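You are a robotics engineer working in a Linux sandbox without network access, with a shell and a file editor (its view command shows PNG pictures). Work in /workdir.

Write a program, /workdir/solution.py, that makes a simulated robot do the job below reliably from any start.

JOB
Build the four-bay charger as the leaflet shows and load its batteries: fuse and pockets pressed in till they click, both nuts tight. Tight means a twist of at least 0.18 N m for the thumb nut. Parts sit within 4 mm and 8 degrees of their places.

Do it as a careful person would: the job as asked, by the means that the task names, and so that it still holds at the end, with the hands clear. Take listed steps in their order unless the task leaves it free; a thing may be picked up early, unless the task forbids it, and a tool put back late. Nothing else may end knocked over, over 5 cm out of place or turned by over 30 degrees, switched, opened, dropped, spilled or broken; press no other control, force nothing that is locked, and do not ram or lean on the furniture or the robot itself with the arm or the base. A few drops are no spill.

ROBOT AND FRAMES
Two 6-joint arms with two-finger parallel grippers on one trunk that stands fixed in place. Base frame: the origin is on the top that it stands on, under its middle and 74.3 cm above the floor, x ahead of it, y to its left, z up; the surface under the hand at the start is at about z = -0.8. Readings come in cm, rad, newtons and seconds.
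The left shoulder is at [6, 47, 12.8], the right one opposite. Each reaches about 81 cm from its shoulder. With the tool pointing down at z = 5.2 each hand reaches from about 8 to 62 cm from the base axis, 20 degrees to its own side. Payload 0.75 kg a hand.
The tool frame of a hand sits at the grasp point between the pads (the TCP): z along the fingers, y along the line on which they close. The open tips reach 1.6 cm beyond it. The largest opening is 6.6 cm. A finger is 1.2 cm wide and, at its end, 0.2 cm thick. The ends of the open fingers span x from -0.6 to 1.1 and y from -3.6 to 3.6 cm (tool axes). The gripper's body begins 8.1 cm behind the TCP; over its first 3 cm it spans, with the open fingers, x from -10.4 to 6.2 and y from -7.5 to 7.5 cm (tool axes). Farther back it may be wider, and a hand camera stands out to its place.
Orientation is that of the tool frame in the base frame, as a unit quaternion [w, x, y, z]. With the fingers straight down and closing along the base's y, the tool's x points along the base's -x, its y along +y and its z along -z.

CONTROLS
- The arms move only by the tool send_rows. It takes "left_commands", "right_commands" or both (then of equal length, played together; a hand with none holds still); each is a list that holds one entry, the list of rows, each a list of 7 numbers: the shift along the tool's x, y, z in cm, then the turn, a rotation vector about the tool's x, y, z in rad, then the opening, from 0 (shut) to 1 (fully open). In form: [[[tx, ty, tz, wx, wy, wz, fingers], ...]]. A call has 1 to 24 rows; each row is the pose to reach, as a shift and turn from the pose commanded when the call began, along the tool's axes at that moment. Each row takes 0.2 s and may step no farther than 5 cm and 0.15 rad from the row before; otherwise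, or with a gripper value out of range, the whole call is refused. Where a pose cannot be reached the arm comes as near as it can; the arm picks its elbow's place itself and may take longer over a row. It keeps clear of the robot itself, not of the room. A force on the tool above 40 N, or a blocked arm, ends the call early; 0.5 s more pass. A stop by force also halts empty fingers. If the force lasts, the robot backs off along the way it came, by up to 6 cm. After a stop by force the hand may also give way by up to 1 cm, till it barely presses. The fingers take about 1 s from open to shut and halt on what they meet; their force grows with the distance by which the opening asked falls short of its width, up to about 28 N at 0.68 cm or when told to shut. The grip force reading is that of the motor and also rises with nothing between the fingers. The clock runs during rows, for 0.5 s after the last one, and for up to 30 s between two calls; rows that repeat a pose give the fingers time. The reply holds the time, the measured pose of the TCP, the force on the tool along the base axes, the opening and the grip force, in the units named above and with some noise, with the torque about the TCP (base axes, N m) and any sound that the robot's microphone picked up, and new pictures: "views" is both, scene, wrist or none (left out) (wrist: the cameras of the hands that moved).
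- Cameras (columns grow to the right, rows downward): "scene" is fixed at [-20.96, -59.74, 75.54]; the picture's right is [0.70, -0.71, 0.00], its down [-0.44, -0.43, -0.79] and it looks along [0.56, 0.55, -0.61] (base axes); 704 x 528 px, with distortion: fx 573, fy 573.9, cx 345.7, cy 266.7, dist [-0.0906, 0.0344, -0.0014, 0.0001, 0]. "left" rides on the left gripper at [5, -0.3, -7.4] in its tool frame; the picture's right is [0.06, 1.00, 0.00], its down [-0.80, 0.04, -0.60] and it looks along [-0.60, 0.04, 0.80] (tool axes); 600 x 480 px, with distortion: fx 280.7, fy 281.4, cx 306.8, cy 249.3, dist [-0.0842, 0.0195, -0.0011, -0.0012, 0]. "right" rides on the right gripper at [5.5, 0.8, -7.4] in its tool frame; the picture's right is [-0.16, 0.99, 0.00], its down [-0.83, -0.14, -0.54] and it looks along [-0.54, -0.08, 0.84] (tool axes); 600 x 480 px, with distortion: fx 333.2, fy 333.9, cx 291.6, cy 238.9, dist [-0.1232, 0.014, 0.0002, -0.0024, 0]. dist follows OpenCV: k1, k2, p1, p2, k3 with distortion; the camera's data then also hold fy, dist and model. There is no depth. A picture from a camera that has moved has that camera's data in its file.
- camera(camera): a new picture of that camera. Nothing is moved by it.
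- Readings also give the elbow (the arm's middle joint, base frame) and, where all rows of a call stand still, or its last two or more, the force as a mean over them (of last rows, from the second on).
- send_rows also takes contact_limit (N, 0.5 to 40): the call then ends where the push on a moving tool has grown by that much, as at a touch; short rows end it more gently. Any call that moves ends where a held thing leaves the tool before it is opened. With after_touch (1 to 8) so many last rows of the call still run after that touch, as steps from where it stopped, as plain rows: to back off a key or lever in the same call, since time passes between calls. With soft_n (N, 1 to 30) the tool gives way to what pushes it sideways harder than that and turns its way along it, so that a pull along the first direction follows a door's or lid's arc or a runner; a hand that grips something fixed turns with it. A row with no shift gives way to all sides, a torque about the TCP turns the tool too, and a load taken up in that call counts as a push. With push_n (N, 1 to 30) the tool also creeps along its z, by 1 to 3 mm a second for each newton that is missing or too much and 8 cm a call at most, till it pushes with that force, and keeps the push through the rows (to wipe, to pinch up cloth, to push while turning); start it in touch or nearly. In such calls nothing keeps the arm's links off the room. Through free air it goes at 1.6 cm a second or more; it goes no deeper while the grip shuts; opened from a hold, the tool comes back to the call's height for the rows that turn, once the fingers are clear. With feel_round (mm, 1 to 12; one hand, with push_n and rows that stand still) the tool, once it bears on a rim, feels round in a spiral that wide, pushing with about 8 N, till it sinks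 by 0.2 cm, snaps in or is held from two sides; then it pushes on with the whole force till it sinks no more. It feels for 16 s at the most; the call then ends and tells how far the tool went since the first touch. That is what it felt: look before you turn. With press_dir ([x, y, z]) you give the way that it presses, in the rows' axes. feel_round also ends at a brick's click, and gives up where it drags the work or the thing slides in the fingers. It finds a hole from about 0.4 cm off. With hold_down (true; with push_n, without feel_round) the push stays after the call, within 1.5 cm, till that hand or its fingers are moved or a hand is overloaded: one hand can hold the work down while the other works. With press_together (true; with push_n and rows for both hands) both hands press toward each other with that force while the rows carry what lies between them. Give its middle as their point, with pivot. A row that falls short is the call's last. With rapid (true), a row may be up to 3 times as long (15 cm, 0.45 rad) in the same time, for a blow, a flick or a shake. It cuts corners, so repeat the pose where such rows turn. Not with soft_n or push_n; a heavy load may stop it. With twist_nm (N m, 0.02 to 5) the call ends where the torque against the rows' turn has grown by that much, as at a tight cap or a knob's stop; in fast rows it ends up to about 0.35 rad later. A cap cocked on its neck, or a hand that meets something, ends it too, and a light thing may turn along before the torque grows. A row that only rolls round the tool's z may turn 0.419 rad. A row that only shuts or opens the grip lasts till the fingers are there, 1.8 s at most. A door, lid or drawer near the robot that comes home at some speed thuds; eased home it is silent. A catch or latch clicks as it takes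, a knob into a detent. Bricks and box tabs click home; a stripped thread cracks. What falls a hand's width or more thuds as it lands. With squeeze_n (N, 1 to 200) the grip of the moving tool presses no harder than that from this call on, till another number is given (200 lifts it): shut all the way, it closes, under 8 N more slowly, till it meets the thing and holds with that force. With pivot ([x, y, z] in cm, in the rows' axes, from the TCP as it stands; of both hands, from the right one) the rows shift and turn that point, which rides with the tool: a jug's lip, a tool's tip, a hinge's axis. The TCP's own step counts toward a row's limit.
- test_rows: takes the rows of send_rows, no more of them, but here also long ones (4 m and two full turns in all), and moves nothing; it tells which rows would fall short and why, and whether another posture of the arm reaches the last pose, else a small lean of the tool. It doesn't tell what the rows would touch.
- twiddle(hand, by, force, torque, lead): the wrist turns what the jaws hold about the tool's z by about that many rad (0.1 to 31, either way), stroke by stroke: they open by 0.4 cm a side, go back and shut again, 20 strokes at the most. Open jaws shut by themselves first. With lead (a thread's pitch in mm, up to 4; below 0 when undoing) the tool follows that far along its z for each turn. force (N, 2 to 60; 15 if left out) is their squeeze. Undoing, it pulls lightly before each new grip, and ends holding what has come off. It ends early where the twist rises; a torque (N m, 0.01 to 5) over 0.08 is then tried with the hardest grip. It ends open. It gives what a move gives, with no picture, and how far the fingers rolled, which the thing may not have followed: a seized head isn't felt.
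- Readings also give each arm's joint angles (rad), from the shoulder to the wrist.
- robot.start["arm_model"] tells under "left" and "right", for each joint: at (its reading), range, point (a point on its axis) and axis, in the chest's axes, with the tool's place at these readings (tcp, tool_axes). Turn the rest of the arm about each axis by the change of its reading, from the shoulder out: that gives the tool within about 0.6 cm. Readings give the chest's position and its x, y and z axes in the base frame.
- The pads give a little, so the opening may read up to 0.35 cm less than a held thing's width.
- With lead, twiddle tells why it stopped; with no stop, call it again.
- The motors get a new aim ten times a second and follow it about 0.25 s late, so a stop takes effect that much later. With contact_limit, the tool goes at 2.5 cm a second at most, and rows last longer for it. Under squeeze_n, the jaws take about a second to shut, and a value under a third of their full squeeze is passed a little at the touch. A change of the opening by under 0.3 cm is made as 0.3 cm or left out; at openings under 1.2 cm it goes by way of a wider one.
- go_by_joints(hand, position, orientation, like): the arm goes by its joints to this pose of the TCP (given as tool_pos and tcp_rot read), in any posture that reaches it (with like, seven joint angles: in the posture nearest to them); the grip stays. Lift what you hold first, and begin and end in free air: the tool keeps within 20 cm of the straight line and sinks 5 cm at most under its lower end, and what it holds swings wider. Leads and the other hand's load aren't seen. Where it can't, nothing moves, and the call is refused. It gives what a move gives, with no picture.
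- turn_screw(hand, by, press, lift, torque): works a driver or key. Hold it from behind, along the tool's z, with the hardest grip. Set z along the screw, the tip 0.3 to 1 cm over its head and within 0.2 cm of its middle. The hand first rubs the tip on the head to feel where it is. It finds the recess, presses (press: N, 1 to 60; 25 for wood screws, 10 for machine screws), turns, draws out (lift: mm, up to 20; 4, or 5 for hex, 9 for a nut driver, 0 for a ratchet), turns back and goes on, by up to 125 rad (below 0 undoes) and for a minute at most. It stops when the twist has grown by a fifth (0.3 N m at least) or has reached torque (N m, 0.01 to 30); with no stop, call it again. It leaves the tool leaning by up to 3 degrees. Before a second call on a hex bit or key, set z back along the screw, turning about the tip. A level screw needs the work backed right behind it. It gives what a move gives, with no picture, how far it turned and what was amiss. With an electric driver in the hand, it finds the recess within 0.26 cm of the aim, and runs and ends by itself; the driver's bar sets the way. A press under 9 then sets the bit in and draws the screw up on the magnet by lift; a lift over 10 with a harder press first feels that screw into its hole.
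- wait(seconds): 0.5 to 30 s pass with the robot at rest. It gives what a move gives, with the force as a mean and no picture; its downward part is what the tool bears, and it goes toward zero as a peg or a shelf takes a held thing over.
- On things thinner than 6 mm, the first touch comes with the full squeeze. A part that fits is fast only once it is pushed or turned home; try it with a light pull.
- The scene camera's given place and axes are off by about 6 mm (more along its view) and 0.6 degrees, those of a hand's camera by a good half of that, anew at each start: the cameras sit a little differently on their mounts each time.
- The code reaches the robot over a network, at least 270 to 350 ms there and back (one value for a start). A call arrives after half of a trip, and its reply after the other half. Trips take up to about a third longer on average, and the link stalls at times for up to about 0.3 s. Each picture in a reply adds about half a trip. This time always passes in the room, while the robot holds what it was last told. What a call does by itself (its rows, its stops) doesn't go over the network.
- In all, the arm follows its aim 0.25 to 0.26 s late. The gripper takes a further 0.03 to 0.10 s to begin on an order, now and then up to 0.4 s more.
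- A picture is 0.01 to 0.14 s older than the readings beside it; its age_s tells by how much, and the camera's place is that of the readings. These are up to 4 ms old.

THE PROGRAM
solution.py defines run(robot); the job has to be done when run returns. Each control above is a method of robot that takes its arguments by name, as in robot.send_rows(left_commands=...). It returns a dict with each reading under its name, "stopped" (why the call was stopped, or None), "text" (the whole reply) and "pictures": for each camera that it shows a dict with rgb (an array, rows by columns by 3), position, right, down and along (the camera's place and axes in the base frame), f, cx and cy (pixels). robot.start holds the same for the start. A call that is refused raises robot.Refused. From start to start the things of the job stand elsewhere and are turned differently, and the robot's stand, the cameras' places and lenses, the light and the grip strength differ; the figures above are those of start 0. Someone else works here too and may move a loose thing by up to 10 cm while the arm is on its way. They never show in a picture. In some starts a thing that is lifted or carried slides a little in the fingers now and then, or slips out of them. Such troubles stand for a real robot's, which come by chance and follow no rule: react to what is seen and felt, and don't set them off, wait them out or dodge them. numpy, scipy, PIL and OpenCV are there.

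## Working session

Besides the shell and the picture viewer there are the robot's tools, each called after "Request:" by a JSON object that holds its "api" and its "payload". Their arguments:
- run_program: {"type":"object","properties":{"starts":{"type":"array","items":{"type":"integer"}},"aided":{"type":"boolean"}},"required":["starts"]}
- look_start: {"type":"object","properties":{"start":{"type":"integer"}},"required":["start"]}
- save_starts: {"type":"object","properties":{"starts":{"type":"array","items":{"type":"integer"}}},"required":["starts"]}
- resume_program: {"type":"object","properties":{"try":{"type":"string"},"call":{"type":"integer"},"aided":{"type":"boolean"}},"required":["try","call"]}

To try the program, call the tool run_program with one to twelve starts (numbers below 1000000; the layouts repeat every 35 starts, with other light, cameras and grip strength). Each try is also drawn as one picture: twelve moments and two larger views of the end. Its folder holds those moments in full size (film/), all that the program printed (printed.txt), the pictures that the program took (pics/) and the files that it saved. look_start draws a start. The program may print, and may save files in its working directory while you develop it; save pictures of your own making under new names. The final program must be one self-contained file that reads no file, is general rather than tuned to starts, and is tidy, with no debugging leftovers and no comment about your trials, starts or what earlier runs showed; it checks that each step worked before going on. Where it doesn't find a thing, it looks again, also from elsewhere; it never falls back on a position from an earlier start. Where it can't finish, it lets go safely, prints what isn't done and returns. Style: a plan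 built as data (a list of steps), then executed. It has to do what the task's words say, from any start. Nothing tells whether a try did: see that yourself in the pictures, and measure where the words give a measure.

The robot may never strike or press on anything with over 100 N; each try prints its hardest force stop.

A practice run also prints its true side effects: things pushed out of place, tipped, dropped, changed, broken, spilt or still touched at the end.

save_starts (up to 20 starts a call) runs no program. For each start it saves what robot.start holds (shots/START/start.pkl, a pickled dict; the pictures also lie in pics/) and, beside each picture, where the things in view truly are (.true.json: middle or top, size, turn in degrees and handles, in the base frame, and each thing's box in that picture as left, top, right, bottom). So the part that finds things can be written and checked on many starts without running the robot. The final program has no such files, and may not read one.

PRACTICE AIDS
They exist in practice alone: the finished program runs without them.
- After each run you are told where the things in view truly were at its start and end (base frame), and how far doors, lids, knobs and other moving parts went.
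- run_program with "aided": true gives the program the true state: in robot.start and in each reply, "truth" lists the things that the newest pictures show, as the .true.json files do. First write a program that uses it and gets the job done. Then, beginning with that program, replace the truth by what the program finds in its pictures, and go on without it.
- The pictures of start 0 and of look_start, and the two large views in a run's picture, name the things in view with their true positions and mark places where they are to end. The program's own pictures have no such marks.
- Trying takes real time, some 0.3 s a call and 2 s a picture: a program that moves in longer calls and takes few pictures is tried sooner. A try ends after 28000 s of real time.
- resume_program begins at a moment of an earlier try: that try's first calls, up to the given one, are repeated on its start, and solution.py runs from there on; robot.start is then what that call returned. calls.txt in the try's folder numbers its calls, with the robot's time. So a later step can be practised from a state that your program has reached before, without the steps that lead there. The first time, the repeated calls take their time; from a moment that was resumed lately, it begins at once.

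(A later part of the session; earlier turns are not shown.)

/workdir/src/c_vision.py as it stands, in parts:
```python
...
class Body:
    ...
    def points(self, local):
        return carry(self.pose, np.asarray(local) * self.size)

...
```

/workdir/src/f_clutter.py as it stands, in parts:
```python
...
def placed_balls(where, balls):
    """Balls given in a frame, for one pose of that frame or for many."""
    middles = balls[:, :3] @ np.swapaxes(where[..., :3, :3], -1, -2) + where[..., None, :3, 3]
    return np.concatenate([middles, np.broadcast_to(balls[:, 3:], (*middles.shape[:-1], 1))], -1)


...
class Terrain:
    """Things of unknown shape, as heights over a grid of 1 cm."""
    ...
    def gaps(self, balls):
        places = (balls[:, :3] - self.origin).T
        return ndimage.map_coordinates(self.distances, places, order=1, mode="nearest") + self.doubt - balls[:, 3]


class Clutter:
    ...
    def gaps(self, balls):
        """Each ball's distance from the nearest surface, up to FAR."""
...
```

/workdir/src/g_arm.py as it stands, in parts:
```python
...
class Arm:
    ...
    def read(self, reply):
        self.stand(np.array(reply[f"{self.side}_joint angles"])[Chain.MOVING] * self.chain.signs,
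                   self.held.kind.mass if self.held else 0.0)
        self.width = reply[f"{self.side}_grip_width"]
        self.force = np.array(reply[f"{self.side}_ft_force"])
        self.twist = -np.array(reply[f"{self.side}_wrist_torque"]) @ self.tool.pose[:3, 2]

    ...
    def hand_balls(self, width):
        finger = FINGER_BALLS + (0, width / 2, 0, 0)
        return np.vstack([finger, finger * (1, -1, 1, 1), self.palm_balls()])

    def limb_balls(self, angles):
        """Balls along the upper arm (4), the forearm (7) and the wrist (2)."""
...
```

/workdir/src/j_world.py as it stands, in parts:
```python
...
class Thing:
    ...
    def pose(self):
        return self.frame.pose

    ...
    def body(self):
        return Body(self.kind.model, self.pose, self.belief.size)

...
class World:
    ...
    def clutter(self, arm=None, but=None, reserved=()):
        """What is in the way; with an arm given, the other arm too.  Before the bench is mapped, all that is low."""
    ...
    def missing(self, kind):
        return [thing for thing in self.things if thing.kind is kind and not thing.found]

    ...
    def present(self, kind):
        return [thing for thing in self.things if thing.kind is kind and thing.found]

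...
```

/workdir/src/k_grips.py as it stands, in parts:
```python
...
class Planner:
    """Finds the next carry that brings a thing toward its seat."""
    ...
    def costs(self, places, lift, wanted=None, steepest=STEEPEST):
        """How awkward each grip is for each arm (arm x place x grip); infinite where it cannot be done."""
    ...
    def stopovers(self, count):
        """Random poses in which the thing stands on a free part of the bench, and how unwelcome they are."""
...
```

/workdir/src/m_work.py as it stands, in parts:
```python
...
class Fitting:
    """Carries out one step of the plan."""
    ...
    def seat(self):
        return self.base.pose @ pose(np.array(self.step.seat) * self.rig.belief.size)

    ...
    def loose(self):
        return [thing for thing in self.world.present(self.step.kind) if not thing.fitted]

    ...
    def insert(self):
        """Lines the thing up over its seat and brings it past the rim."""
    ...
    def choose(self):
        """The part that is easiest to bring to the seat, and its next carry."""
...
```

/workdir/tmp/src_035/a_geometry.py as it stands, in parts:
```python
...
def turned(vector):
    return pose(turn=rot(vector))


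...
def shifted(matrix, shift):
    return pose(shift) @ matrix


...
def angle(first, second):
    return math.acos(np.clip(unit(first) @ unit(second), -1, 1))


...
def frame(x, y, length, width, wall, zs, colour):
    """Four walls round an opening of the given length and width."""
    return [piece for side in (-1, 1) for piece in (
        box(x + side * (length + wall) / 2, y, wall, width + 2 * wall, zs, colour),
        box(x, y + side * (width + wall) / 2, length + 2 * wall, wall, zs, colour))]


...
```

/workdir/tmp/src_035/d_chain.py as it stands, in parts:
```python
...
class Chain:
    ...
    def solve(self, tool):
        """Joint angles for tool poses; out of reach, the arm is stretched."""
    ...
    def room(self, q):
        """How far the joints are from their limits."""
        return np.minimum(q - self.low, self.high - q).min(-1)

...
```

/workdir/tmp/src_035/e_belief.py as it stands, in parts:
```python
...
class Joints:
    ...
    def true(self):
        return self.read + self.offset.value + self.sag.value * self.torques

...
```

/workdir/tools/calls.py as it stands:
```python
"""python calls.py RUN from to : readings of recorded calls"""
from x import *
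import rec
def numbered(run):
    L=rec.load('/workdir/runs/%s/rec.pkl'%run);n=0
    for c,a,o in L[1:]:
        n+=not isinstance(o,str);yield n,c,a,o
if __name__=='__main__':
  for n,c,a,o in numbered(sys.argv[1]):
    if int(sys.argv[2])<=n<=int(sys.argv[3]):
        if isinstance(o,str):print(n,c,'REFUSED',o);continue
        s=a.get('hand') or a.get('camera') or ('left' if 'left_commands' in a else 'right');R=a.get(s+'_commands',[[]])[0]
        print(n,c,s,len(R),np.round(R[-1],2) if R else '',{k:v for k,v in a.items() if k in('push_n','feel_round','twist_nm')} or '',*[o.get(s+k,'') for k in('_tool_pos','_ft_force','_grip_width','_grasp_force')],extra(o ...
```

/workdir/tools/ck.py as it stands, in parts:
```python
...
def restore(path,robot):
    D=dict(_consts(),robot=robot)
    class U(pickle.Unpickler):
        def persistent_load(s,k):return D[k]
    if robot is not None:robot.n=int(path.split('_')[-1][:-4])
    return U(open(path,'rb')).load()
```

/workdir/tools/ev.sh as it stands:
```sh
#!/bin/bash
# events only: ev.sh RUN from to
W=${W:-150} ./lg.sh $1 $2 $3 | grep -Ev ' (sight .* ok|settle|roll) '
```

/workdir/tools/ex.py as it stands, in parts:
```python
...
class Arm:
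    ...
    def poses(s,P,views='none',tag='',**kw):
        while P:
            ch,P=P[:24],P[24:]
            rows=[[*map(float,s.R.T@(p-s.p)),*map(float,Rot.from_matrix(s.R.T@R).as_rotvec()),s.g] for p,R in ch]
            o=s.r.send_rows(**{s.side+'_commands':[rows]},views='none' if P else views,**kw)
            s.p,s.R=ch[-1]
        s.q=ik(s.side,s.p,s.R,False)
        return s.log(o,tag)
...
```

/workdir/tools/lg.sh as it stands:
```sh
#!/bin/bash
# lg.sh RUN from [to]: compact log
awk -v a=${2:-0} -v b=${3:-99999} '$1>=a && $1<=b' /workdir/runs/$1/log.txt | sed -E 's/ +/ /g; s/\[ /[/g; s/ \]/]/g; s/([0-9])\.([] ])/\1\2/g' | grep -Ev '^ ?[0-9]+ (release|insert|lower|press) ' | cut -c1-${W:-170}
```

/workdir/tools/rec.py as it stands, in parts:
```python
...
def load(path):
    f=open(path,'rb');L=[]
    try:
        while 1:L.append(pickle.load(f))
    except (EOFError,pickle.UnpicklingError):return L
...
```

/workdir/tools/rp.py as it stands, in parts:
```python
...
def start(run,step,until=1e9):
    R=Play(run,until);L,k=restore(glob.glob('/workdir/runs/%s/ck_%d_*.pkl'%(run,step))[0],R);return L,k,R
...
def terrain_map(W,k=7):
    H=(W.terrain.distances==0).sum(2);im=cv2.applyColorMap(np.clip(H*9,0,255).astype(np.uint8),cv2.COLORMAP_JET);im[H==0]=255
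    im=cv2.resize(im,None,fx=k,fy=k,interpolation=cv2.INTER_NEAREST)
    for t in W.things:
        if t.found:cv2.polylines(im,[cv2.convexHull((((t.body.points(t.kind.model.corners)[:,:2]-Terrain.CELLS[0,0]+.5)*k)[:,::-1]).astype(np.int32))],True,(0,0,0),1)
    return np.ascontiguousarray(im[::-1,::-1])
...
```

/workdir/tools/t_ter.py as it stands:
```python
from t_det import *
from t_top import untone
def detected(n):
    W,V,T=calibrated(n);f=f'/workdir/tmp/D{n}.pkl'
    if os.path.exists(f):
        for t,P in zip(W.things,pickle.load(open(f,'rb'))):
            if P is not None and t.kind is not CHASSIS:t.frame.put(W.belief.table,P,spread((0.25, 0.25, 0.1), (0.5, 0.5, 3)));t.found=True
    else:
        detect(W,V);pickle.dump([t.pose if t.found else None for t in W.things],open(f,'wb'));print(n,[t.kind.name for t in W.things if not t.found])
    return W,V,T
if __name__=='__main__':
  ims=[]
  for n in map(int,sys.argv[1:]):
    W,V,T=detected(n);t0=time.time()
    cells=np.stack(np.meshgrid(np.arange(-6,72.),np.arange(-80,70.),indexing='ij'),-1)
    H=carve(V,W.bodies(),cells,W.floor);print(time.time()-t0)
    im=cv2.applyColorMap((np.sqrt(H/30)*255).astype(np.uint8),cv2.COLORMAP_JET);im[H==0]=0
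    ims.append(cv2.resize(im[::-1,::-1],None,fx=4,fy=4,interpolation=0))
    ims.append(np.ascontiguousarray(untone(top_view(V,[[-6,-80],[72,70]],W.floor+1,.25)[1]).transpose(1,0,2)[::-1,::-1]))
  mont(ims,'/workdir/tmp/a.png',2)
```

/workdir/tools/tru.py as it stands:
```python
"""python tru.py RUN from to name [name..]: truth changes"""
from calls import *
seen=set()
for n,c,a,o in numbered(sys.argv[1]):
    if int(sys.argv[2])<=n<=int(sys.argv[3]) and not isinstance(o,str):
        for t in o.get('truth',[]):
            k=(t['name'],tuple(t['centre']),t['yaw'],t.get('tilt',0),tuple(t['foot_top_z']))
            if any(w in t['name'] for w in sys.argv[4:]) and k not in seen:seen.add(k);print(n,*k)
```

```bash
cd /workdir/tools && export OMP_NUM_THREADS=1 && python tru.py 036_start7 700 763 card | tail -6; ls ../runs/036_start7/o_07[0-5]*; python - <<'E'
import cv2,numpy as np
a=[cv2.imread('/workdir/runs/036_start7/'+n) for n in('o_0731_r_chas.jpg','o_0751_r_cove.jpg')]
cv2.imwrite('/workdir/tmp/a.png',np.hstack(a))
E
```

```text
700 circuit card (23.5, 13.1, 2.0) -84.0 0 (0.1, 3.9)
743 circuit card (35.8, 10.3, 0.4) 6.0 91 (-0.1, 0.8)
745 circuit card (35.9, 10.4, 0.4) 11.0 90 (0.0, 0.8)
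746 circuit card (35.9, 10.4, 0.4) 12.0 90 (0.0, 0.8)
747 circuit card (35.9, 10.3, 0.4) 11.0 90 (-0.1, 0.9)
748 circuit card (35.9, 10.3, 0.4) 6.0 91 (-0.2, 0.9)
../runs/036_start7/o_0704_l_chas.jpg
../runs/036_start7/o_0704_l_fuse.jpg
../runs/036_start7/o_0721_l_cove.jpg
../runs/036_start7/o_0726_l_cove.jpg
../runs/036_start7/o_0729_l_chas.jpg
../runs/036_start7/o_0729_l_cove.jpg
../runs/036_start7/o_0731_r_chas.jpg
../runs/036_start7/o_0731_r_cove.jpg
../runs/036_start7/o_0734_l_chas.jpg
../runs/036_start7/o_0734_l_cove.jpg
../runs/036_start7/o_0734_r_chas.jpg
../runs/036_start7/o_0734_r_cove.jpg
../runs/036_start7/o_0742_l_chas.jpg
../runs/036_start7/o_0742_l_cove.jpg
../runs/036_start7/o_0742_r_chas.jpg
../runs/036_start7/o_0742_r_cove.jpg
../runs/036_start7/o_0751_l_chas.jpg
../runs/036_start7/o_0751_l_cove.jpg
../runs/036_start7/o_0751_r_chas.jpg
../runs/036_start7/o_0751_r_cove.jpg
```

View /workdir/tmp/a.png

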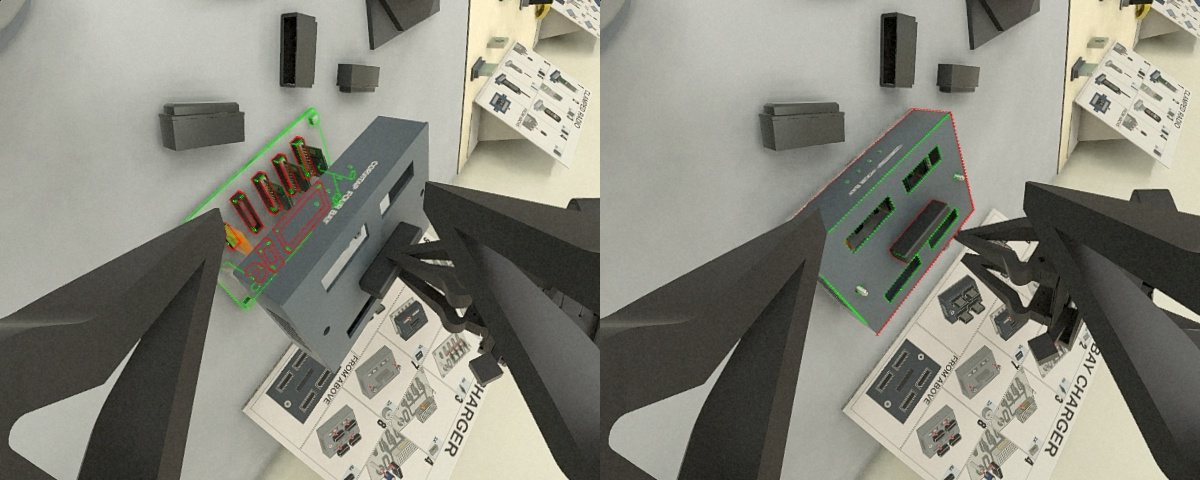

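```bash
cd /workdir/tools && export OMP_NUM_THREADS=1; W=130 ./ev.sh 036_start6 480 740 | head -30; cat > t_fu.py <<'E'
from rp import *
L,k,R=start('036_start6',7);F=Fitting(L,PLAN[k]);W=L.world
t=F.loose[0];P=Planner(W,t);seats=F.seat@np.array(t.kind.twins)
S=P.costs(seats,F.rim+2.5);print(F.seat[:3,3],np.isfinite(S).sum((1,2)),S.min((1,2)))
for a in(0,1):
  for w in np.unique(P.grips.widths):
    m=P.grips.widths==w;print(a,round(w,2),np.isfinite(S[a][:,m]).sum(),S[a][:,m].min(),np.isfinite(P.taking[a][m]).sum())
cv2.imwrite('/workdir/tmp/a.png',terrain_map(W))
E
python t_fu.py
```

```text
 485 dip 1.27 [0.4 1.1 8 -0 -0.2 -0.1] F[-2 3 5] w3.83
 486 dip 0.30 [0.3 -0.4 4.1 -0.8 -0.2 -0.2] F[0 0 2] w3.83
 494 check [-0.5 -0.1 -0.5 -0.1 0.5 -0] F[0 -1 -4] w5.94
 494 STEP 7
 494 CARRY fuse left via [25 0] from [47 -1] tilt 15 15 w3.34 cost 24.0
 500 dip 0.31 
 501 grasp [-3.8 0 -1.9 -0 -0.3 -0] w3.24
 509 dip 0.22 [-0.8 -0.7 0.2 -0.1 -0 -0.3] F[0 -2 6] w3.24
 512 CARRY fuse left via [25 0] from [25 0] tilt 0 0 w3.34 cost 23.0
 517 grasp [-0.1 0 0.5 0 0.1 -0] w3.24
 524 dip 0.16 [0.3 0.6 0.3 -0.1 -0.1 -0.1] F[0 -1 5] w3.24
 527 CARRY fuse left via [25 0] from [25 0] tilt 0 0 w3.34 cost 23.0
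 532 grasp [0.4 0 -0.6 0 -0.1 -0] w3.24
 539 dip 0.14 [-0.4 0.5 -0.2 -0 0.1 0.2] F[0 -1 4] w3.24
 542 CARRY fuse left via [25 0] from [25 0] tilt 0 0 w3.34 cost 23.0
 548 grasp [0.6 0 -0.1 0 0 0] w3.24
 555 dip 0.25 [0 -0.2 -0.6 0.1 -0.1 0.1] F[-1 -1 6] w3.24
 558 CARRY fuse left via [25 1] from [25 0] tilt 0 0 w3.34 cost 23.1
 563 grasp [0.3 -0 0 -0 0.1 -0] w3.24
 570 dip 0.13 [0.7 0.7 1 0.1 -0.1 0] F[1 0 3] w3.24
 573 CARRY fuse left via [25 -0] from [25 1] tilt 0 0 w3.34 cost 23.0
 578 grasp [0.1 0 0.1 0 0.1 -0] w3.24
 585 dip 0.15 [-0.5 -0.4 -1.1 -0 0.1 0.2] F[1 -3 9] w3.24
 588 CARRY fuse left via [26 -0] from [25 -0] tilt 0 0 w3.34 cost 23.0
 593 grasp [-0.1 0 -0.1 -0 -0 -0] w3.24
 600 dip 0.12 [-0.2 0 -0.4 0.1 0.1 -0.1] F[0 0 4] w3.24
 603 CARRY fuse left via [25 -0] from [26 -0] tilt 0 0 w3.34 cost 23.0
 608 grasp [1.4 0 -0.1 -0 -0.1 0] w3.24
 615 dip 0.23 [-0.3 0.9 0.5 0.1 0.1 0] F[-3 5 5] w3.24
 618 CARRY fuse left via [25 -0] from [25 -0] tilt 0 0 w3.34 cost 23.0
[11.97 23.87 -0.18] [66  0] [1.21  inf]
0 0.83 40 1.2095251215464207 0
0 2.86 26 1.3805903775546964 0
0 3.34 0 inf 5
1 0.83 0 inf 0
1 2.86 0 inf 3
1 3.34 0 inf 0
```

View /workdir/tmp/a.png

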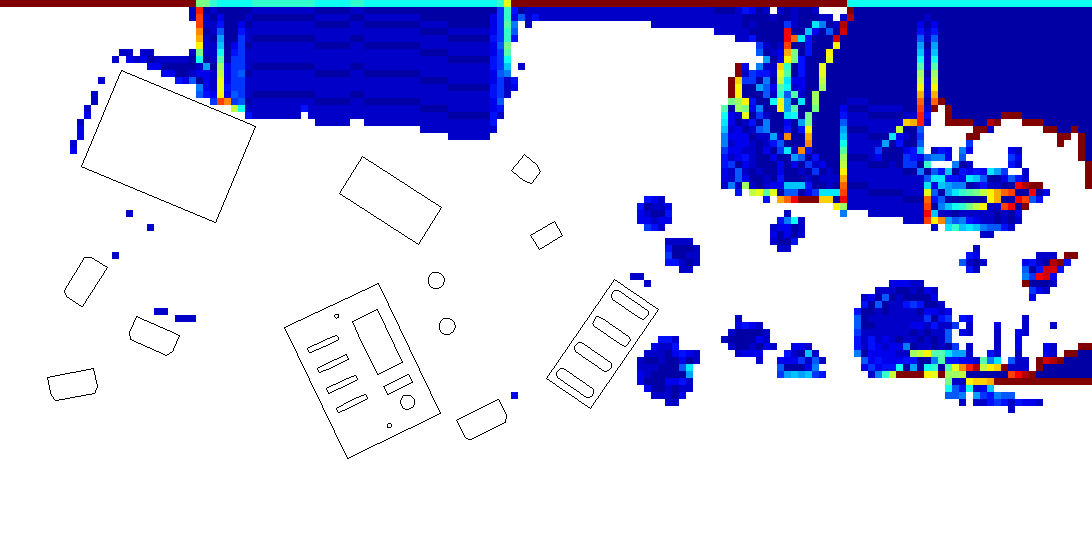

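```bash
cd /workdir/tools && export OMP_NUM_THREADS=1 && sed -i 's/H=(W.terrain.distances==0).sum(2)/H=W.terrain.heights/' rp.py && cat >> t_fu.py <<'E'
print(t.pose.round(2))
on=1.5*S.min(1)+P.grips.costs
places,wob=P.stopovers(900)
st=P.costs(places,3.,P.taking);ld=P.costs(places,3.,on)
ax=np.abs(places[:,2,:3]).argmax(1)*2+(places[:,2,:3].sum(1)>0)
for a in range(6):
    m=ax==a;print(a,m.sum(),'set',np.isfinite(st[:,m]).any(2).sum(1),'lead',np.isfinite(ld[:,m]).any(2).sum(1))
for a in(0,1):
  for g in np.flatnonzero(np.isfinite(P.taking[a])):print(a,P.grips.widths[g].round(1),(P.grips.poses[g]@pose(PINCH))[:3,3].round(1),P.grips.poses[g][:3,2].round(2),P.taking[a,g].round(1))
print(sorted({(P.grips.widths[g].round(1),*P.grips.poses[g][:3,2].round(2)) for g in np.flatnonzero(np.isfinite(on[0]))}).__repr__().replace('np.float64',''))
E
python t_fu.py | tail -22; W=130 ./ev.sh 036_start6 700 735 | head; python tru.py 036_start6 0 520 fuse
```

```text
1 0.83 0 inf 0
1 2.86 0 inf 3
1 3.34 0 inf 0
[[-0.02 -0.78  0.63 47.16]
 [-0.03  0.63  0.78 -1.12]
 [-1.    0.   -0.03 -0.68]
 [ 0.    0.    0.    1.  ]]
0 174 set [93 55] lead [0 0]
1 142 set [0 0] lead [0 0]
2 194 set [0 0] lead [0 0]
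3 196 set [0 0] lead [0 0]
4 194 set [0 0] lead [0 0]
5 0 set [0 0] lead [0 0]
0 3.3 [-0.3 -0.5  1.7] [ 0.92 -0.38  0.  ] 2.6
0 3.3 [-0.3 -0.5  1.7] [ 0.97 -0.26  0.  ] 2.4
0 3.3 [-0.3  0.5  1.7] [ 0.92 -0.38  0.  ] 2.5
0 3.3 [-0.3  0.5  1.7] [ 0.97 -0.26  0.  ] 2.2
0 3.3 [-0.3  0.5  1.7] [ 0.92 -0.38  0.  ] 3.5
1 2.9 [-0.3  0.   2.4] [0.79 0.   0.61] 3.3
1 2.9 [-0.3  0.   2.4] [0.87 0.   0.5 ] 2.6
1 2.9 [-0.3  0.   2.4] [0.92 0.   0.38] 2.3
[((0.8), (0.0), (-0.38), (-0.92)), ((0.8), (0.0), (-0.26), (-0.97)), ((0.8), (0.0), (-0.13), (-0.99)), ((0.8), (0.0), (0.0), (-1.0)), ((0.8), (0.0), (0.13), (-0.99)), ((0.8), (0.0), (0.26), (-0.97)), ((0.8), (0.0), (0.38), (-0.92)), ((2.9), (-0.5), (0.0), (-0.87)), ((2.9), (-0.38), (0.0), (-0.92)), ((2.9), (-0.26), (0.0), (-0.97)), ((2.9), (-0.13), (0.0), (-0.99)), ((2.9), (0.13), (0.0), (-0.99)), ((2.9), (0.26), (0.0), (-0.97)), ((2.9), (0.38), (0.0), (-0.92)), ((2.9), (0.5), (0.0), (-0.87))]
 700 sight l chassis FAIL 0.00 n0 s0.0 [0 0 0 0 0 0] T[-5 1 -10] t0
 706 dip 1.35 [-0.4 -0.6 9.6 -0.5 -0.1 0.3] F[-1 1 0] w1.35
 708 sight l chassis FAIL 0.00 n0 s0.0 [0 0 0 0 0 0] T[-5 0 -10] t0
 714 sight l chassis FAIL 0.56 n19 s1.3 [0 0 0 0 0 0] T[-5 1 -10] t0
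 714 sight r chassis FAIL 0.00 n0 s0.0 [0 0 0 0 0 0] T[-5 1 -10] t0
 714 check [0.4 0.1 -0.6 -0.1 -0.1 -0] F[0 0 -4] w3.24
 714 STEP 9
 714 CARRY nut left final from [26 12] tilt 0 0 w2.30 cost 3.3
 722 grasp [1.3 0 -0.2 0 0.4 0] w2.19
 725 DROP nut [27 13 5]
1 fuse (48.5, 0.3, -0.4) -128.0 90 (-0.8, 0.1)
501 fuse (49.1, 1.0, -0.4) -143.0 90 (-0.8, 0.1)
502 fuse (49.2, 0.9, 2.7) -117.0 90 (2.2, 3.1)
503 fuse (49.2, 0.9, 2.7) -113.0 90 (2.2, 3.1)
504 fuse (28.8, 0.4, 3.5) 39.0 91 (3.0, 4.0)
505 fuse (26.2, 2.0, 2.2) -31.0 90 (1.7, 2.7)
507 fuse (26.0, 1.9, 0.9) -7.0 90 (0.4, 1.3)
508 fuse (26.0, 1.9, -0.3) -6.0 90 (-0.8, 0.2)
509 fuse (26.0, 1.9, -0.3) 2.0 90 (-0.8, 0.1)
511 fuse (26.0, 1.9, -0.4) -105.0 90 (-0.8, 0.1)
517 fuse (26.1, 2.0, -0.4) -100.0 90 (-0.8, 0.1)
518 fuse (26.1, 2.1, 2.6) -144.0 90 (2.2, 3.1)
519 fuse (26.1, 2.1, 2.6) -140.0 90 (2.2, 3.1)
520 fuse (27.0, -0.7, 3.3) 144.0 90 (2.9, 3.8)
```

```bash
cd /workdir/tools && export OMP_NUM_THREADS=1 && cat > t_fu.py <<'E'
from rp import *
L,k,R=start('036_start6',7);F=Fitting(L,PLAN[k]);W=L.world
t=F.loose[0];P=Planner(W,t);a=W.rig.arms[0]
print(a.chain.low,a.chain.high)
for g in range(len(P.grips.poses)):
    G=P.grips.poses[g];p=(G@pose(PINCH))[:3,3];tl=angle(G[:3,2],-Z)/DEG
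    if abs(p[1])<.1 and p[0]>=-.01 and 29<tl<46 and P.grips.widths[g]<3:
        at=F.seat@G;q=a.chain.solve(np.array([at,at@pose(-5*Z),shifted(at,3.6*Z)]));w=P.grips.widths[g]
        b=np.vstack([placed_balls(at,a.hand_balls(w+.9)),a.limb_balls(q[0])]);sp=((P.clutter.gaps(b)+.05)/(.12+.25*b[:,3]))
        print('w%.1f'%w,G[:3,2].round(1),'room',a.chain.room(q-a.joints.offset.value).round(2),'q',q[0].round(1),'sp %.1f(%d)'%(sp.min(),sp.argmin()),a.gaps(q,P.clutter,w+.9,loaded=False).round(1))
E
python t_fu.py; python - <<'E'
import glob,json
for n in range(20):
    import sys;sys.path.insert(0,'.')
    fs=glob.glob('/workdir/shots/%d/pics/*scene.true.json'%n)
    if fs:
        T=json.load(open(fs[0]));T=T if isinstance(T,list) else T.get('things',T)
        print(n,[(t['centre'][:2],t['yaw']) for t in T if 'chassis' in t['name'] and 'charger' in t['name']],end='; ')
E
```

```text
[-3.02 -1.79  0.4  -3.02  0.25 -3.02] [3.02 1.19 3.08 3.02 2.17 3.02]
w0.8 [ 0.   0.5 -0.9] room [0.02 0.28 0.21] q [-1.5 -0.4  2.8  0.6  0.3  2.2] sp -0.5(61) [-0.4 -0.7  1.5]
w0.8 [ 0.   0.6 -0.8] room [-0.02  0.17  0.12] q [-1.5 -0.4  2.9  1.3  0.3  1.5] sp -1.4(61) [-1.2 -2.  -0.4]
w0.8 [ 0.   0.7 -0.7] room [0.07 0.07 0.1 ] q [-1.6 -0.4  3.   2.   0.4  0.7] sp -2.1(61) [-1.7 -3.5 -1.7]
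w0.8 [ 0.  -0.7 -0.7] room [-0.04 -0.03 -0.03] q [-1.2  0.4  1.9 -0.1  1.6  3.1] sp -2.7(17) [-0.9  0.1  0.4]
w0.8 [ 0.  -0.6 -0.8] room [-0.03 -0.02 -0.02] q [-1.3  0.3  2.  -0.1  1.5  3. ] sp -1.9(17) [-0.7  0.3  0.8]
w0.8 [ 0.  -0.5 -0.9] room [-0.02 -0.02 -0.01] q [-1.3  0.2  2.1 -0.1  1.4  3. ] sp -2.2(20) [-0.8  0.4  1.1]
w0.8 [ 0.   0.5 -0.9] room [0.02 0.29 0.21] q [-1.5 -0.4  2.8  0.6  0.3 -0.9] sp 2.2(65) [0.7 3.  2.6]
w0.8 [ 0.   0.6 -0.8] room [-0.03  0.19  0.12] q [-1.5 -0.4  2.9  1.3  0.3 -1.6] sp 2.2(65) [0.6 2.3 2.5]
w0.8 [ 0.   0.7 -0.7] room [0.09 0.08 0.09] q [-1.6 -0.4  3.   2.   0.4 -2.4] sp 0.8(76) [0.6 0.7 2.5]
w0.8 [ 0.  -0.7 -0.7] room [0.62 0.45 0.52] q [-1.2  0.4  1.9 -0.1  1.6 -0.1] sp -3.3(42) [-1.   0.3  0.2]
w0.8 [ 0.  -0.6 -0.8] room [0.73 0.57 0.62] q [-1.2  0.3  2.  -0.1  1.5 -0.1] sp -2.6(42) [-0.8  0.3  0.6]
w0.8 [ 0.  -0.5 -0.9] room [0.85 0.68 0.73] q [-1.3  0.2  2.1 -0.1  1.4 -0.1] sp -2.0(45) [-0.8  0.4  0.9]
w2.9 [-0.5  0.  -0.9] room [0.74 0.85 0.78] q [-1.7  0.1  2.3  0.5  1.1  0.7] sp -1.5(16) [-0.5  1.1  0.4]
w2.9 [-0.6  0.  -0.8] room [0.78 0.83 0.81] q [-1.8  0.1  2.3  0.5  1.2  0.6] sp -2.0(16) [-0.6  1.3  0.4]
w2.9 [-0.7  0.  -0.7] room [0.81 0.75 0.8 ] q [-1.8  0.2  2.3  0.6  1.3  0.5] sp -1.5(17) [-0.5  1.6  0.2]
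w2.9 [ 0.7  0.  -0.7] room [0.49 0.55 0.61] q [-0.7  0.1  2.5 -0.8  1.1  2.5] sp -1.2(64) [-0.8  1.5  1.4]
w2.9 [ 0.6  0.  -0.8] room [0.6  0.68 0.64] q [-0.8  0.   2.5 -0.7  1.   2.4] sp 0.9(64) [0.3 2.  1.4]
w2.9 [ 0.5  0.  -0.9] room [0.59 0.68 0.64] q [-0.9 -0.1  2.5 -0.6  1.   2.2] sp 2.2(65) [0.6 2.4 1.3]
w2.9 [-0.5  0.  -0.9] room [0.59 0.62 0.65] q [-1.7  0.   2.3  0.5  1.1 -2.4] sp -1.6(46) [-0.6  1.1  0.5]
w2.9 [-0.6  0.  -0.8] room [0.49 0.52 0.56] q [-1.8  0.1  2.3  0.5  1.2 -2.5] sp -1.6(43) [-0.5  1.2  0.4]
w2.9 [-0.7  0.  -0.7] room [0.41 0.44 0.48] q [-1.8  0.2  2.3  0.6  1.3 -2.6] sp -1.6(43) [-0.5  1.6  0.3]
w2.9 [ 0.7  0.  -0.7] room [0.62 0.7  0.65] q [-0.7  0.1  2.5 -0.8  1.1 -0.6] sp -0.7(61) [-0.6  1.5  0.8]
w2.9 [ 0.6  0.  -0.8] room [0.6  0.69 0.64] q [-0.8  0.   2.5 -0.7  1.  -0.7] sp -0.2(61) [-0.2  2.   1.4]
w2.9 [ 0.5  0.  -0.9] room [0.59 0.68 0.64] q [-0.9 -0.1  2.5 -0.6  1.  -0.9] sp 1.6(61) [0.4 2.4 1.4]
0 [([29.0, 18.4], -86.0)]; 1 [([33.6, 3.1], -79.0)]; 2 [([31.0, -2.5], -85.0)]; 3 [([32.5, 6.0], -89.0)]; 4 [([25.2, 0.7], 84.0)]; 5 [([29.7, -0.2], -86.0)]; 6 [([20.0, 23.6], -154.0)]; 7 [([26.8, 13.8], -84.0)]; 8 [([19.4, -6.0], 59.0)]; 9 [([20.4, -3.9], -35.0)]; 10 [([27.4, 0.4], -94.0)]; 11 [([34.4, 3.2], -80.0)]; 12 [([22.0, 6.9], -85.0)]; 13 [([31.5, -7.9], -99.0)]; 14 [([18.2, -0.1], -177.0)]; 15 [([27.2, -12.5], -94.0)]; 16 [([31.4, 1.1], -95.0)]; 17 [([34.2, -4.3], -93.0)]; 18 [([24.8, 3.9], -179.0)]; 19 [([26.7, 2.5], 93.0)]; 
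```

```bash
cd /workdir/tools && export OMP_NUM_THREADS=1 && cat t_plan.py | head -40; cat ../src/d_chain.py | sed -n 1,84p | grep -n -i -B2 -A6 'low'|head -60
```

```text
from t_ter import *
def seats(W):
    s=W.belief.size;C=W.chassis.pose
    def S(xy,z):return C@pose(np.array([*xy,z])*s)
    top=PLATE+COVER_TOP
    return ([(CARD,S(p,PLATE),3) for p in CARD_SEATS]+[(SUPPLY,S(SUPPLY_SEAT,PLATE),3),(CAPACITOR,S(CAPACITOR_SEAT,PLATE),3),(FAN,S(FAN_SEAT,PLATE),3),(FUSE,S(FUSE_SEAT,PLATE),3),(COVER,S((0,0),PLATE),8.5)]
      +[(NUT,S(p,top),3.5) for p in STUDS]+[(POCKET,S(p,top-POCKET_FOOT),3) for p in BAYS]+[(PACK,S(p,top-POCKET_FOOT+POCKET_FLOOR),4) for p in BAYS])
if __name__=='__main__':
  for n in map(int,sys.argv[1:]):
    W,V,T=detected(n);W.map_terrain(V);out='';t0=time.time()
    for kind,S,lift in seats(W):
        c=[t for t in W.present(kind) if not t.fitted]
        if not c:continue
        t=c[0];out+=' |'+kind.name[:4]
        for k in range(4):
            try:m=Planner(W,t).plan(S,lift)
            except Trouble as e:out+=' FAIL';break
            tl=lambda P:angle((P@m.grip)[:3,2],-Z)/DEG
            out+=' %s%d>%d:%.0f'%(m.arm.side[0],tl(t.pose)+.5,tl(m.target)+.5,m.cost)
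            t.frame.put(W.belief.table,m.target,spread(.1,1))
            if m.final:break
        t.frame.put(W.belief.table,S,spread(.1,1));t.fitted=True
    print(n,'%.0fs'%(time.time()-t0),out)
27-        self.signs = np.sign([axes[0] @ Z, 1, 1, axes[3] @ fore, 1, axes[5] @ hand])
28-        self.crook = math.atan2(np.cross(Z, upper) @ axes[1], upper[2]) - at[1]
29:        self.low, self.high = limits[:, 0] + 0.03, limits[:, 1] - 0.03
30:        self.low[2], self.low[4] = self.crook + 0.2, 0.25
31-
32-    def links(self, q):
33-        """Elbow, wrist, axes of the forearm, axes after its roll, and the tool's pose."""
34-        waist = spins(2, q[..., 0])
35-        elbow = self.shoulder + self.upper * (waist @ spins(1, q[..., 1] + self.crook))[..., 2]
36-        fore = waist @ spins(1, q[..., 1] + q[..., 2])
--
60-    def room(self, q):
61-        """How far the joints are from their limits."""
62:        return np.minimum(q - self.low, self.high - q).min(-1)
63-
64-    def axes(self, q):
65-        """A point on each joint's axis, the axes, and the tool's pose."""
66-        elbow, wrist, fore, rolled, tool = self.links(q)
67-        return (np.array([self.shoulder, self.shoulder, elbow, wrist, wrist, wrist]),
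68-                np.array([Z, fore[:, 1], fore[:, 1], fore[:, 2], rolled[:, 1], tool[:3, 2]]), tool)
```

```bash
cd /workdir/tools && export OMP_NUM_THREADS=1 && cat > t_feas.py <<'E'
"""feasibility of steps over random chassis poses on an empty bench: t_feas.py seed count step.."""
from rp import *
L,k,R=start('036_start6',0);W=L.world;B=W.belief;rng=np.random.default_rng(int(sys.argv[1]))
Arm.may_reach=lambda s,t:True
H=np.zeros_like(W.terrain.heights);H[:,70:135]=np.clip((Terrain.CELLS[:,70:135,0]-55)*1.73,0,26);W.terrain=Terrain(H,W.floor)
steps=[int(x) for x in sys.argv[3:]];first={t:t.pose for t in W.things}
def simulate(F):
    out=''
    for _ in range(5):
        try:F.choose()
        except Trouble:return out+' NOGRIP'
        m,t=F.move,F.thing;tl=lambda P:angle((P@m.grip)[:3,2],-Z)/DEG+.5
        out+=' %s%d>%d:%.0f'%(m.arm.side[0],tl(t.pose),tl(F.target),m.cost);t.frame.put(B.table,F.target,RESTING)
        if m.final and (F.step.fastening!='press' or tl(F.target)<18):return out
    return out+' LOOP'
for n in range(int(sys.argv[2])):
    c=(rng.uniform(18,35),rng.uniform(-14,24));yaw=rng.uniform(-180,180);t0=time.process_time()
    W.chassis.frame.put(B.table,pose((*c,W.floor),rot(Z*yaw*DEG)),RESTING);out=''
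    for t in W.things:t.found=t.fitted=t.kind in(CHASSIS,STUD)
    h=W.missing(HOLDER)[0];h.found=True;h.frame.put(B.table,pose((rng.uniform(48,54),rng.uniform(-15,45),W.floor),rot(Z*rng.uniform(0,6))),RESTING)
    for i,s in enumerate(PLAN[:max(steps)+1]):
        t=W.missing(s.kind)[0];t.found=True;F=Fitting(L,s)
        if i in steps:
            P=turned(Z*rng.uniform(0,6.3))@first[t];P[:2,3]=(35,c[1]+25 if rng.random()<.6 else c[1]-25);t.frame.put(B.table,P,RESTING);out+=' |%d'%i+simulate(F)
        t.frame.put(F.base.frame,F.seat,RESTING);t.fitted=True
    print('%.0f %.0f %.0f %.0fs'%(*c,yaw,time.process_time()-t0),out,flush=True)
E
(python t_feas.py 1 30 7 > ../tmp/f1.txt &  python t_feas.py 2 12 11 12 13 14 > ../tmp/f2.txt; wait); cat ../tmp/f1.txt ../tmp/f2.txt
```

```text
27 22 -128 6s  |7 l2>0:23 r37>52:14 l45>45:8 l0>0:3
27 -13 91 5s  |7 l2>0:23 r45>45:14 r53>37:7 r0>0:3
20 1 -107 21s  |7 r2>0:24 r0>0:24 r0>0:24 r0>0:24 r0>0:24 LOOP
34 14 15 6s  |7 l2>0:23 r37>53:15 r38>52:9 l0>0:4
29 16 41 29s  |7 l2>0:23 r0>0:23 r0>0:23 r0>0:23 r0>0:23 LOOP
29 18 33 5s  |7 r2>0:23 l45>45:14 l53>37:8 l0>0:3
21 17 66 5s  |7 l2>0:23 l45>45:12 l53>37:6 l0>0:3
33 19 136 5s  |7 r2>0:23 l45>45:12 l45>45:6 l0>0:3
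32 -3 -103 18s  |7 l2>0:23 r0>0:24 r0>0:24 r0>0:24 l45>45:14 LOOP
33 2 32 13s  |7 r2>0:24 r0>0:24 r0>0:24 r45>45:13 r45>45:7 LOOP
29 -5 97 20s  |7 l2>0:24 l0>0:24 l0>0:24 l0>0:24 r0>0:24 LOOP
24 -2 69 6s  |7 l2>0:25 l45>45:15 r53>37:9 l0>0:4
20 10 -43 5s  |7 r2>0:24 l37>52:13 l45>45:6 l0>0:3
32 -1 16 4s  |7 l2>0:24 r45>45:13 r45>45:7 r7>7:4
22 15 71 10s  |7 l2>0:23 r0>0:23 r37>52:13 l53>37:7 l0>0:3
28 18 82 9s  |7 l2>0:23 l0>0:23 r37>52:13 l53>37:7 l0>0:3
23 -2 -67 4s  |7 r6>8:25 r45>45:13 r45>45:6 r0>0:3
28 21 68 10s  |7 l2>0:23 r0>0:23 l45>45:12 l53>37:6 l0>0:3
27 16 -74 5s  |7 l2>0:23 l45>45:12 l45>45:6 l0>0:3
23 18 -135 6s  |7 r2>0:23 r37>52:14 l45>45:8 l0>0:3
25 23 45 6s  |7 r2>0:23 l45>45:12 l53>37:6 l0>0:3
21 24 93 5s  |7 l2>0:23 l45>45:12 l53>37:6 l0>0:3
18 5 170 6s  |7 r2>0:24 l37>53:15 l45>45:8 l7>7:3
18 -2 180 23s  |7 r2>0:24 r0>0:24 r0>0:25 l8>8:25 l0>0:25 LOOP
24 15 -170 28s  |7 l2>0:23 l0>0:23 l0>0:23 l0>0:23 l0>0:23 LOOP
28 1 105 23s  |7 l2>0:24 r0>0:24 r0>0:25 r0>0:24 r0>0:25 LOOP
31 -4 -153 5s  |7 r2>0:24 r45>45:13 r53>37:7 r0>0:3
19 -7 63 6s  |7 l2>0:24 l45>45:14 r45>45:7 r0>0:3
20 13 -81 29s  |7 l2>0:23 r0>0:23 r0>0:23 r0>0:23 r0>0:23 LOOP
26 22 163 6s  |7 l2>0:23 l45>45:13 l53>37:7 l0>0:3
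22 -3 113 8s  |11 l44>45:12 l53>37:7 r0>0:3 |12 r45>45:11 r53>37:6 r0>0:3 |13 l37>52:13 l60>30:7 r0>0:3 |14 r44>45:12 r60>30:6 l0>0:3
25 10 168 8s  |11 l46>45:11 l53>37:6 l0>0:3 |12 r30>60:13 l53>37:7 l0>0:3 |13 r31>60:13 r53>37:6 l0>0:3 |14 l44>45:12 l53>37:6 l0>0:3
20 -10 -107 11s  |11 l46>45:12 l53>37:6 r0>0:3 |12 l45>45:12 l60>30:6 r0>0:3 |13 l44>45:12 l53>37:7 r0>0:3 |14 r44>45:12 r60>30:6 r0>0:3
32 5 69 8s  |11 l44>45:11 l53>37:6 l0>0:3 |12 l38>52:12 l53>37:6 r7>7:4 |13 r38>53:13 r53>37:7 l0>0:3 |14 r29>60:13 r53>37:7 l0>0:4
28 15 -33 8s  |11 l46>45:12 l53>37:6 l0>0:3 |12 l45>45:12 l60>30:6 l0>0:3 |13 l46>45:13 l60>30:7 l0>0:3 |14 l36>53:13 l53>37:7 l0>0:3
27 22 90 9s  |11 l44>45:12 l60>30:6 l0>0:3 |12 l38>52:11 l53>37:6 l0>0:3 |13 l46>45:11 l53>37:6 l0>0:3 |14 l39>52:12 l53>37:6 l0>0:3
18 -3 -176 10s  |11 l37>52:12 l53>37:6 r0>0:3 |12 l37>53:11 l53>37:6 l0>0:3 |13 l46>45:12 r53>37:6 r0>0:3 |14 l44>45:12 l53>37:6 l0>0:3
21 -6 -21 9s  |11 r44>45:11 r53>37:6 r0>0:3 |12 l38>52:13 r53>37:7 r0>0:3 |13 r44>45:12 r45>45:6 r0>0:3 |14 l29>60:13 r45>45:7 r0>0:3
26 11 145 9s  |11 r44>45:12 r53>37:6 l0>0:3 |12 l45>45:12 l60>30:6 l0>0:3 |13 l37>52:12 l53>37:6 l0>0:3 |14 l44>45:13 l60>30:6 l0>0:3
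32 7 105 8s  |11 l37>52:12 l60>30:7 l0>0:4 |12 l45>45:12 l60>30:6 l0>0:4 |13 l44>45:12 l60>30:6 l0>0:3 |14 l39>52:12 l60>30:6 l0>0:3
20 -14 146 9s  |11 r46>45:11 r53>37:6 r0>0:3 |12 r45>45:11 r53>37:6 r0>0:3 |13 r46>45:12 r60>30:6 r0>0:3 |14 l29>60:13 l53>37:6 r0>0:3
30 -11 -11 8s  |11 l29>60:12 l53>37:6 r0>0:3 |12 l30>60:13 r53>37:7 r0>0:3 |13 r44>45:11 r53>37:6 r0>0:3 |14 r39>52:11 r53>37:6 r0>0:3
```

```bash
cd /workdir/tools && export OMP_NUM_THREADS=1 && python - <<'E'
import sys
s=open('t_feas.py').read()
s=s.replace("    return out+' LOOP'","""    P=Planner(W,t);S=P.costs(F.seat@np.array(t.kind.twins),F.rim+2.5).min(1)
    d=lambda C:sorted({'%s%.0f:%d'%('lr'[a],P.grips.widths[g],angle((Q@P.grips.poses[g])[:3,2],-Z)/DEG+.5) for a,g in zip(*np.nonzero(np.isfinite(C))) if angle((Q@P.grips.poses[g])[:3,2],-Z)/DEG>29})
    Q=F.seat;a=d(S);Q=t.pose
    return out+' LOOP seat %s take %s'%(a,d(P.taking))""").replace("range(5)","range(4)")
open('t_feas.py','w').write(s)
E
python t_feas.py 1 12 7 | grep LOOP | cut -c1-400; python - <<'E'
from rp import *
L,k,R=start('036_start6',0);W=L.world;t=W.present(FUSE)[0];print(W.floor,t.body.points(FUSE.model.corners)[:,2].round(2)-W.floor,W.belief.table.pose)
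E
```

```text
20 1 -107 18s  |7 r2>0:24 r0>0:24 r0>0:24 r0>0:24 LOOP seat ['l3:30', 'r3:30'] take ['l3:30', 'l3:37', 'l3:45', 'r3:30', 'r3:37', 'r3:45']
29 16 41 26s  |7 l2>0:23 r0>0:23 r0>0:23 r0>0:23 LOOP seat ['l1:30', 'l3:30'] take ['l3:30', 'l3:37', 'r3:30', 'r3:37', 'r3:45']
29 -5 97 19s  |7 l2>0:24 l7>7:25 r0>0:24 r0>0:24 LOOP seat ['l1:30', 'r3:30'] take ['l3:30', 'r3:30', 'r3:37', 'r3:45']
-1.0223588758101079 [ 0.53  0.49  0.53  0.49  0.28  0.24  0.28  0.24  0.78  0.71  0.78  0.71 -0.05 -0.12 -0.05 -0.12] [[ 1.   -0.    0.    0.  ]
 [ 0.    1.   -0.    0.  ]
 [-0.    0.    1.   -1.02]
 [ 0.    0.    0.    1.  ]]
```

```bash
cd /workdir/tools; for r in ../runs/0[123]*/; do [ -f $r/log.txt ] && awk -v r=$(basename $r) '/CARRY/{c=$0} / grasp /{g=$1} /DROP/{d=$1} /left the tool|slipped/{if($1-d>4 && $1!=p)print r,"grasp",g,"slip",$1,c;p=$1}' $r/log.txt; done | cut -c1-150; python - <<'E'
import glob,json
for n in range(20):
    S={}
    for f in glob.glob('/workdir/shots/%d/pics/*.true.json'%n):
        T=json.load(open(f));T=T if isinstance(T,list) else T.get('things',T)
        for t in T:
            if 'fuse' in t['name']:S[t['name']]=(t['centre'][:2],t['yaw'],t.get('tilt'))
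    print(n,S)
E
```

```text
033_start10 grasp 861 slip 862  853 CARRY pocket left via [24. 39.] from [14. 30.] tilt 45 45 w3.61 cost 11.5
035_start1 grasp 1006 slip 1009  999 CARRY pack right final from [ 41. -27.] tilt 15 15 w1.53 cost 3.9
036_start8 grasp 811 slip 917  804 CARRY nut right final from [ 49. -20.] tilt 0 0 w2.22 cost 4.0
036_start8 grasp 952 slip 963  961 CARRY nut left via [22. 26.] from [33. 12.] tilt 7 9 w1.89 cost 6.8
036_start8 grasp 984 slip 987  979 CARRY nut left final from [25. -0.] tilt 1 0 w2.22 cost 5.1
036_start8 grasp 1010 slip 1016 1004 CARRY nut left final from [24. -0.] tilt 1 0 w2.22 cost 5.1
0 {'fuse': ([46.9, 29.2], -12.0, 90)}
1 {'fuse': ([12.3, -7.3], 64.0, 90)}
2 {'fuse': ([32.5, -18.0], -31.0, 90)}
3 {'fuse': ([13.7, -29.0], 34.0, 90)}
4 {'fuse': ([26.1, -16.7], -152.0, 90)}
5 {'fuse': ([22.6, -31.1], -98.0, 90)}
6 {'fuse': ([48.5, 0.3], -128.0, 90)}
7 {'fuse': ([40.3, 1.9], -92.0, 90)}
8 {'fuse': ([26.1, -45.4], 71.0, 90)}
9 {'fuse': ([40.8, -40.4], -76.0, 90)}
10 {'fuse': ([28.9, -17.0], 65.0, 90)}
11 {'fuse': ([25.5, -14.2], 6.0, 90)}
12 {'fuse': ([30.0, -6.7], 149.0, 90)}
13 {'fuse': ([12.5, -5.9], -27.0, 90)}
14 {'fuse': ([27.6, -31.3], -43.0, 90)}
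15 {'fuse': ([46.8, -38.7], 18.0, 90)}
16 {'fuse': ([27.1, -17.4], -165.0, 90)}
17 {'fuse': ([56.1, -24.9], 151.0, 90)}
18 {'fuse': ([12.9, -21.1], 167.0, 90)}
19 {'fuse': ([24.7, -16.0], -131.0, 90)}
```

```bash
cd /workdir/tools && export OMP_NUM_THREADS=1 && python - <<'E'
from rp import *
for f_ in sorted(glob.glob('/workdir/runs/0[13][4-7]*/ck_0_*.pkl')):
    try:L,k=restore(f_,None)
    except Exception as e:continue
    W=L.world;print(f_[14:26],[(t.pose[:2,3].round().tolist(),round(math.atan2(t.pose[1,0],t.pose[0,0])/DEG)) for t in W.present(HOLDER)],end=' ')
print()
for n in range(20):
    try:
        import t_ter
        if not os.path.exists('/workdir/tmp/D%d.pkl'%n):continue
        W=t_ter.detected(n)[0];print(n,[(t.pose[:2,3].round().tolist(),round(math.atan2(t.pose[1,0],t.pose[0,0])/DEG)) for t in W.things if t.kind.name=='fuse holder' and t.found],end=' ')
    except Exception as e:print(n,type(e).__name__,end=' ')
E
```

```text
016_start1/c [([43.0, -18.0], 94)] 016_start10/ [([35.0, -24.0], 58)] 016_start16/ [([39.0, -20.0], 89)] 016_start3/c [([44.0, -13.0], 70)] 017_start1/c [([43.0, -18.0], 93)] 017_start10/ [([35.0, -24.0], 58)] 017_start16/ [([39.0, -20.0], 89)] 017_start3/c [([44.0, -13.0], 70)] 035_start1/c [([43.0, -18.0], 95)] 035_start2/c [([41.0, -27.0], 87)] 035_start3/c [([44.0, -13.0], 70)] 035_start4/c [([38.0, -22.0], 43)] 036_start5/c [([37.0, -20.0], 112)] 036_start6/c [([39.0, -3.0], 30)] 036_start7/c [([38.0, -9.0], 114)] 036_start8/c [([42.0, -28.0], 87)] 
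0 [([39.0, -2.0], 95)] 1 [([43.0, -18.0], 95)] 2 [([41.0, -27.0], 87)] 3 [([44.0, -13.0], 71)] 4 [([38.0, -22.0], 43)] 5 [([37.0, -20.0], 112)] 7 [([38.0, -9.0], 114)] 8 [([42.0, -28.0], 87)] 9 [([30.0, -25.0], 96)] 10 [([35.0, -24.0], 58)] 11 [([44.0, -21.0], 125)] 
```

```bash
cd /workdir/tools && export OMP_NUM_THREADS=1 && W=120 ./lg.sh 036_start6 752 770 | grep -v 'stud FAIL'; python tru.py 036_start6 757 768 thumb chassis | grep -v '(2[6-9]\.\|(3[0-9]\.'; python calls.py 036_start6 760 766 | cut -c1-170; head -3 ../runs/036_start6/log.txt
```

```text
 752 sight l nut ok 0.51 n292 s1.2 [0.7 0.1 0.3 1 -0.3 -0.5] T[-5 2 -2] t2
 755 sight l cover ok 0.60 n314 s2.4 [-0.2 0.2 0.2 0.1 0.2 -0] T[-5 0 -2] t0
 755 sight l stud ok 0.69 n37 s0.8 [-0 0.6 -0 0 0 0] 
 755 sight l nut ok 0.63 n292 s0.6 [-0.6 0.2 0.3 0.3 1 0.1] T[-5 0 -2] t1
 757 sight r cover ok 0.67 n408 s2.8 [0 -0 -0.3 -0.1 -0.1 0] T[-5 0 -3] t0
 757 sight r nut FAIL 0.88 n14 s0.3 [0 0 0 0 0 0] T[-5 0 -2] t1
 758 settle 0 0.046
 759 sight l cover ok 0.55 n312 s1.3 [-0 0 0.1 0 0 0] T[-5 0 -3] t0
 759 sight l nut ok 0.62 n298 s0.3 [-0.2 0.1 0.2 -0.1 0.1 -0.1] T[-4 0 -3] t1
 760 settle 1 0.030
 761 dip 1.47 [-0.4 0.6 11.2 0.1 0.2 0.1] F[-5 3 10] w2.21
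 762 dip 0.30 [-0.2 0.1 10 -0.4 0 0.1] F[-2 4 15] w2.21
 763 sight l cover ok 0.39 n304 s1.6 [-0 -0 0.1 -0 0 -0] T[-6 2 -3] t0
 763 sight l nut ok 0.63 n287 s1.0 [0.9 -0.4 0.5 -1.4 -2.7 0.1] T[-4 0 1] t5
 763 !! The nut: it came down on the rim.
 765 sight l nut ok 0.63 n275 s5.1 [-2 1 -1.2 10.5 18.5 -0.2] T[-9 3 -11] t18
 765 CARRY nut left via [34 46] from [27 28] tilt 4 19 w2.27 cost 5.2
 769 sight l nut ok 0.56 n260 s0.5 [0.2 -0.2 -0.1 0.2 0.5 0.1] T[-4 2 -2] t1
757 charger chassis (20.0, 23.6, 2.8) -154.0 0 (-0.8, 6.5)
764 charger chassis (21.0, 24.2, 5.5) -153.0 17 (-1.0, 11.9)
765 charger chassis (22.1, 24.7, 2.8) -154.0 0 (-0.8, 6.5)
760 send_rows left 9 [ 0.14  0.16 -0.39 -0.01  0.01 -0.    0.  ]  [27.64, 26.88, 9.16] [-0.5, 0.4, -0.8] 2.21 29.8 
761 send_rows left 7 [-0.24 -0.23  1.7   0.04 -0.04 -0.    0.  ]  [27.55, 26.97, 8.08] [-4.6, 3.0, 9.9] 2.21 30.2 
762 send_rows left 3 [-0.04 -0.04  0.3   0.01 -0.01 -0.    0.  ]  [27.54, 26.94, 7.98] [-2.4, 3.6, 14.8] 2.21 29.9 
763 camera left 0       
764 send_rows left 9 [ 0.05  0.21 -7.33 -0.02  0.03 -0.    0.  ]  [27.2, 27.1, 12.94] [1.8, -2.2, -7.6] 2.27 29.5 
765 camera left 0       
766 send_rows right 20 [  9.03 -13.61 -58.11   1.04  -0.73  -0.48   1.  ]  [32.78, -43.44, 31.95] [4.5, 1.0, 3.6] 6.59 0.1 
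  94 size 0.986 missing []
  94 STEP 0
  94 CARRY card left final from [43. 18.] tilt 7 7 w0.79 cost 3.1
```

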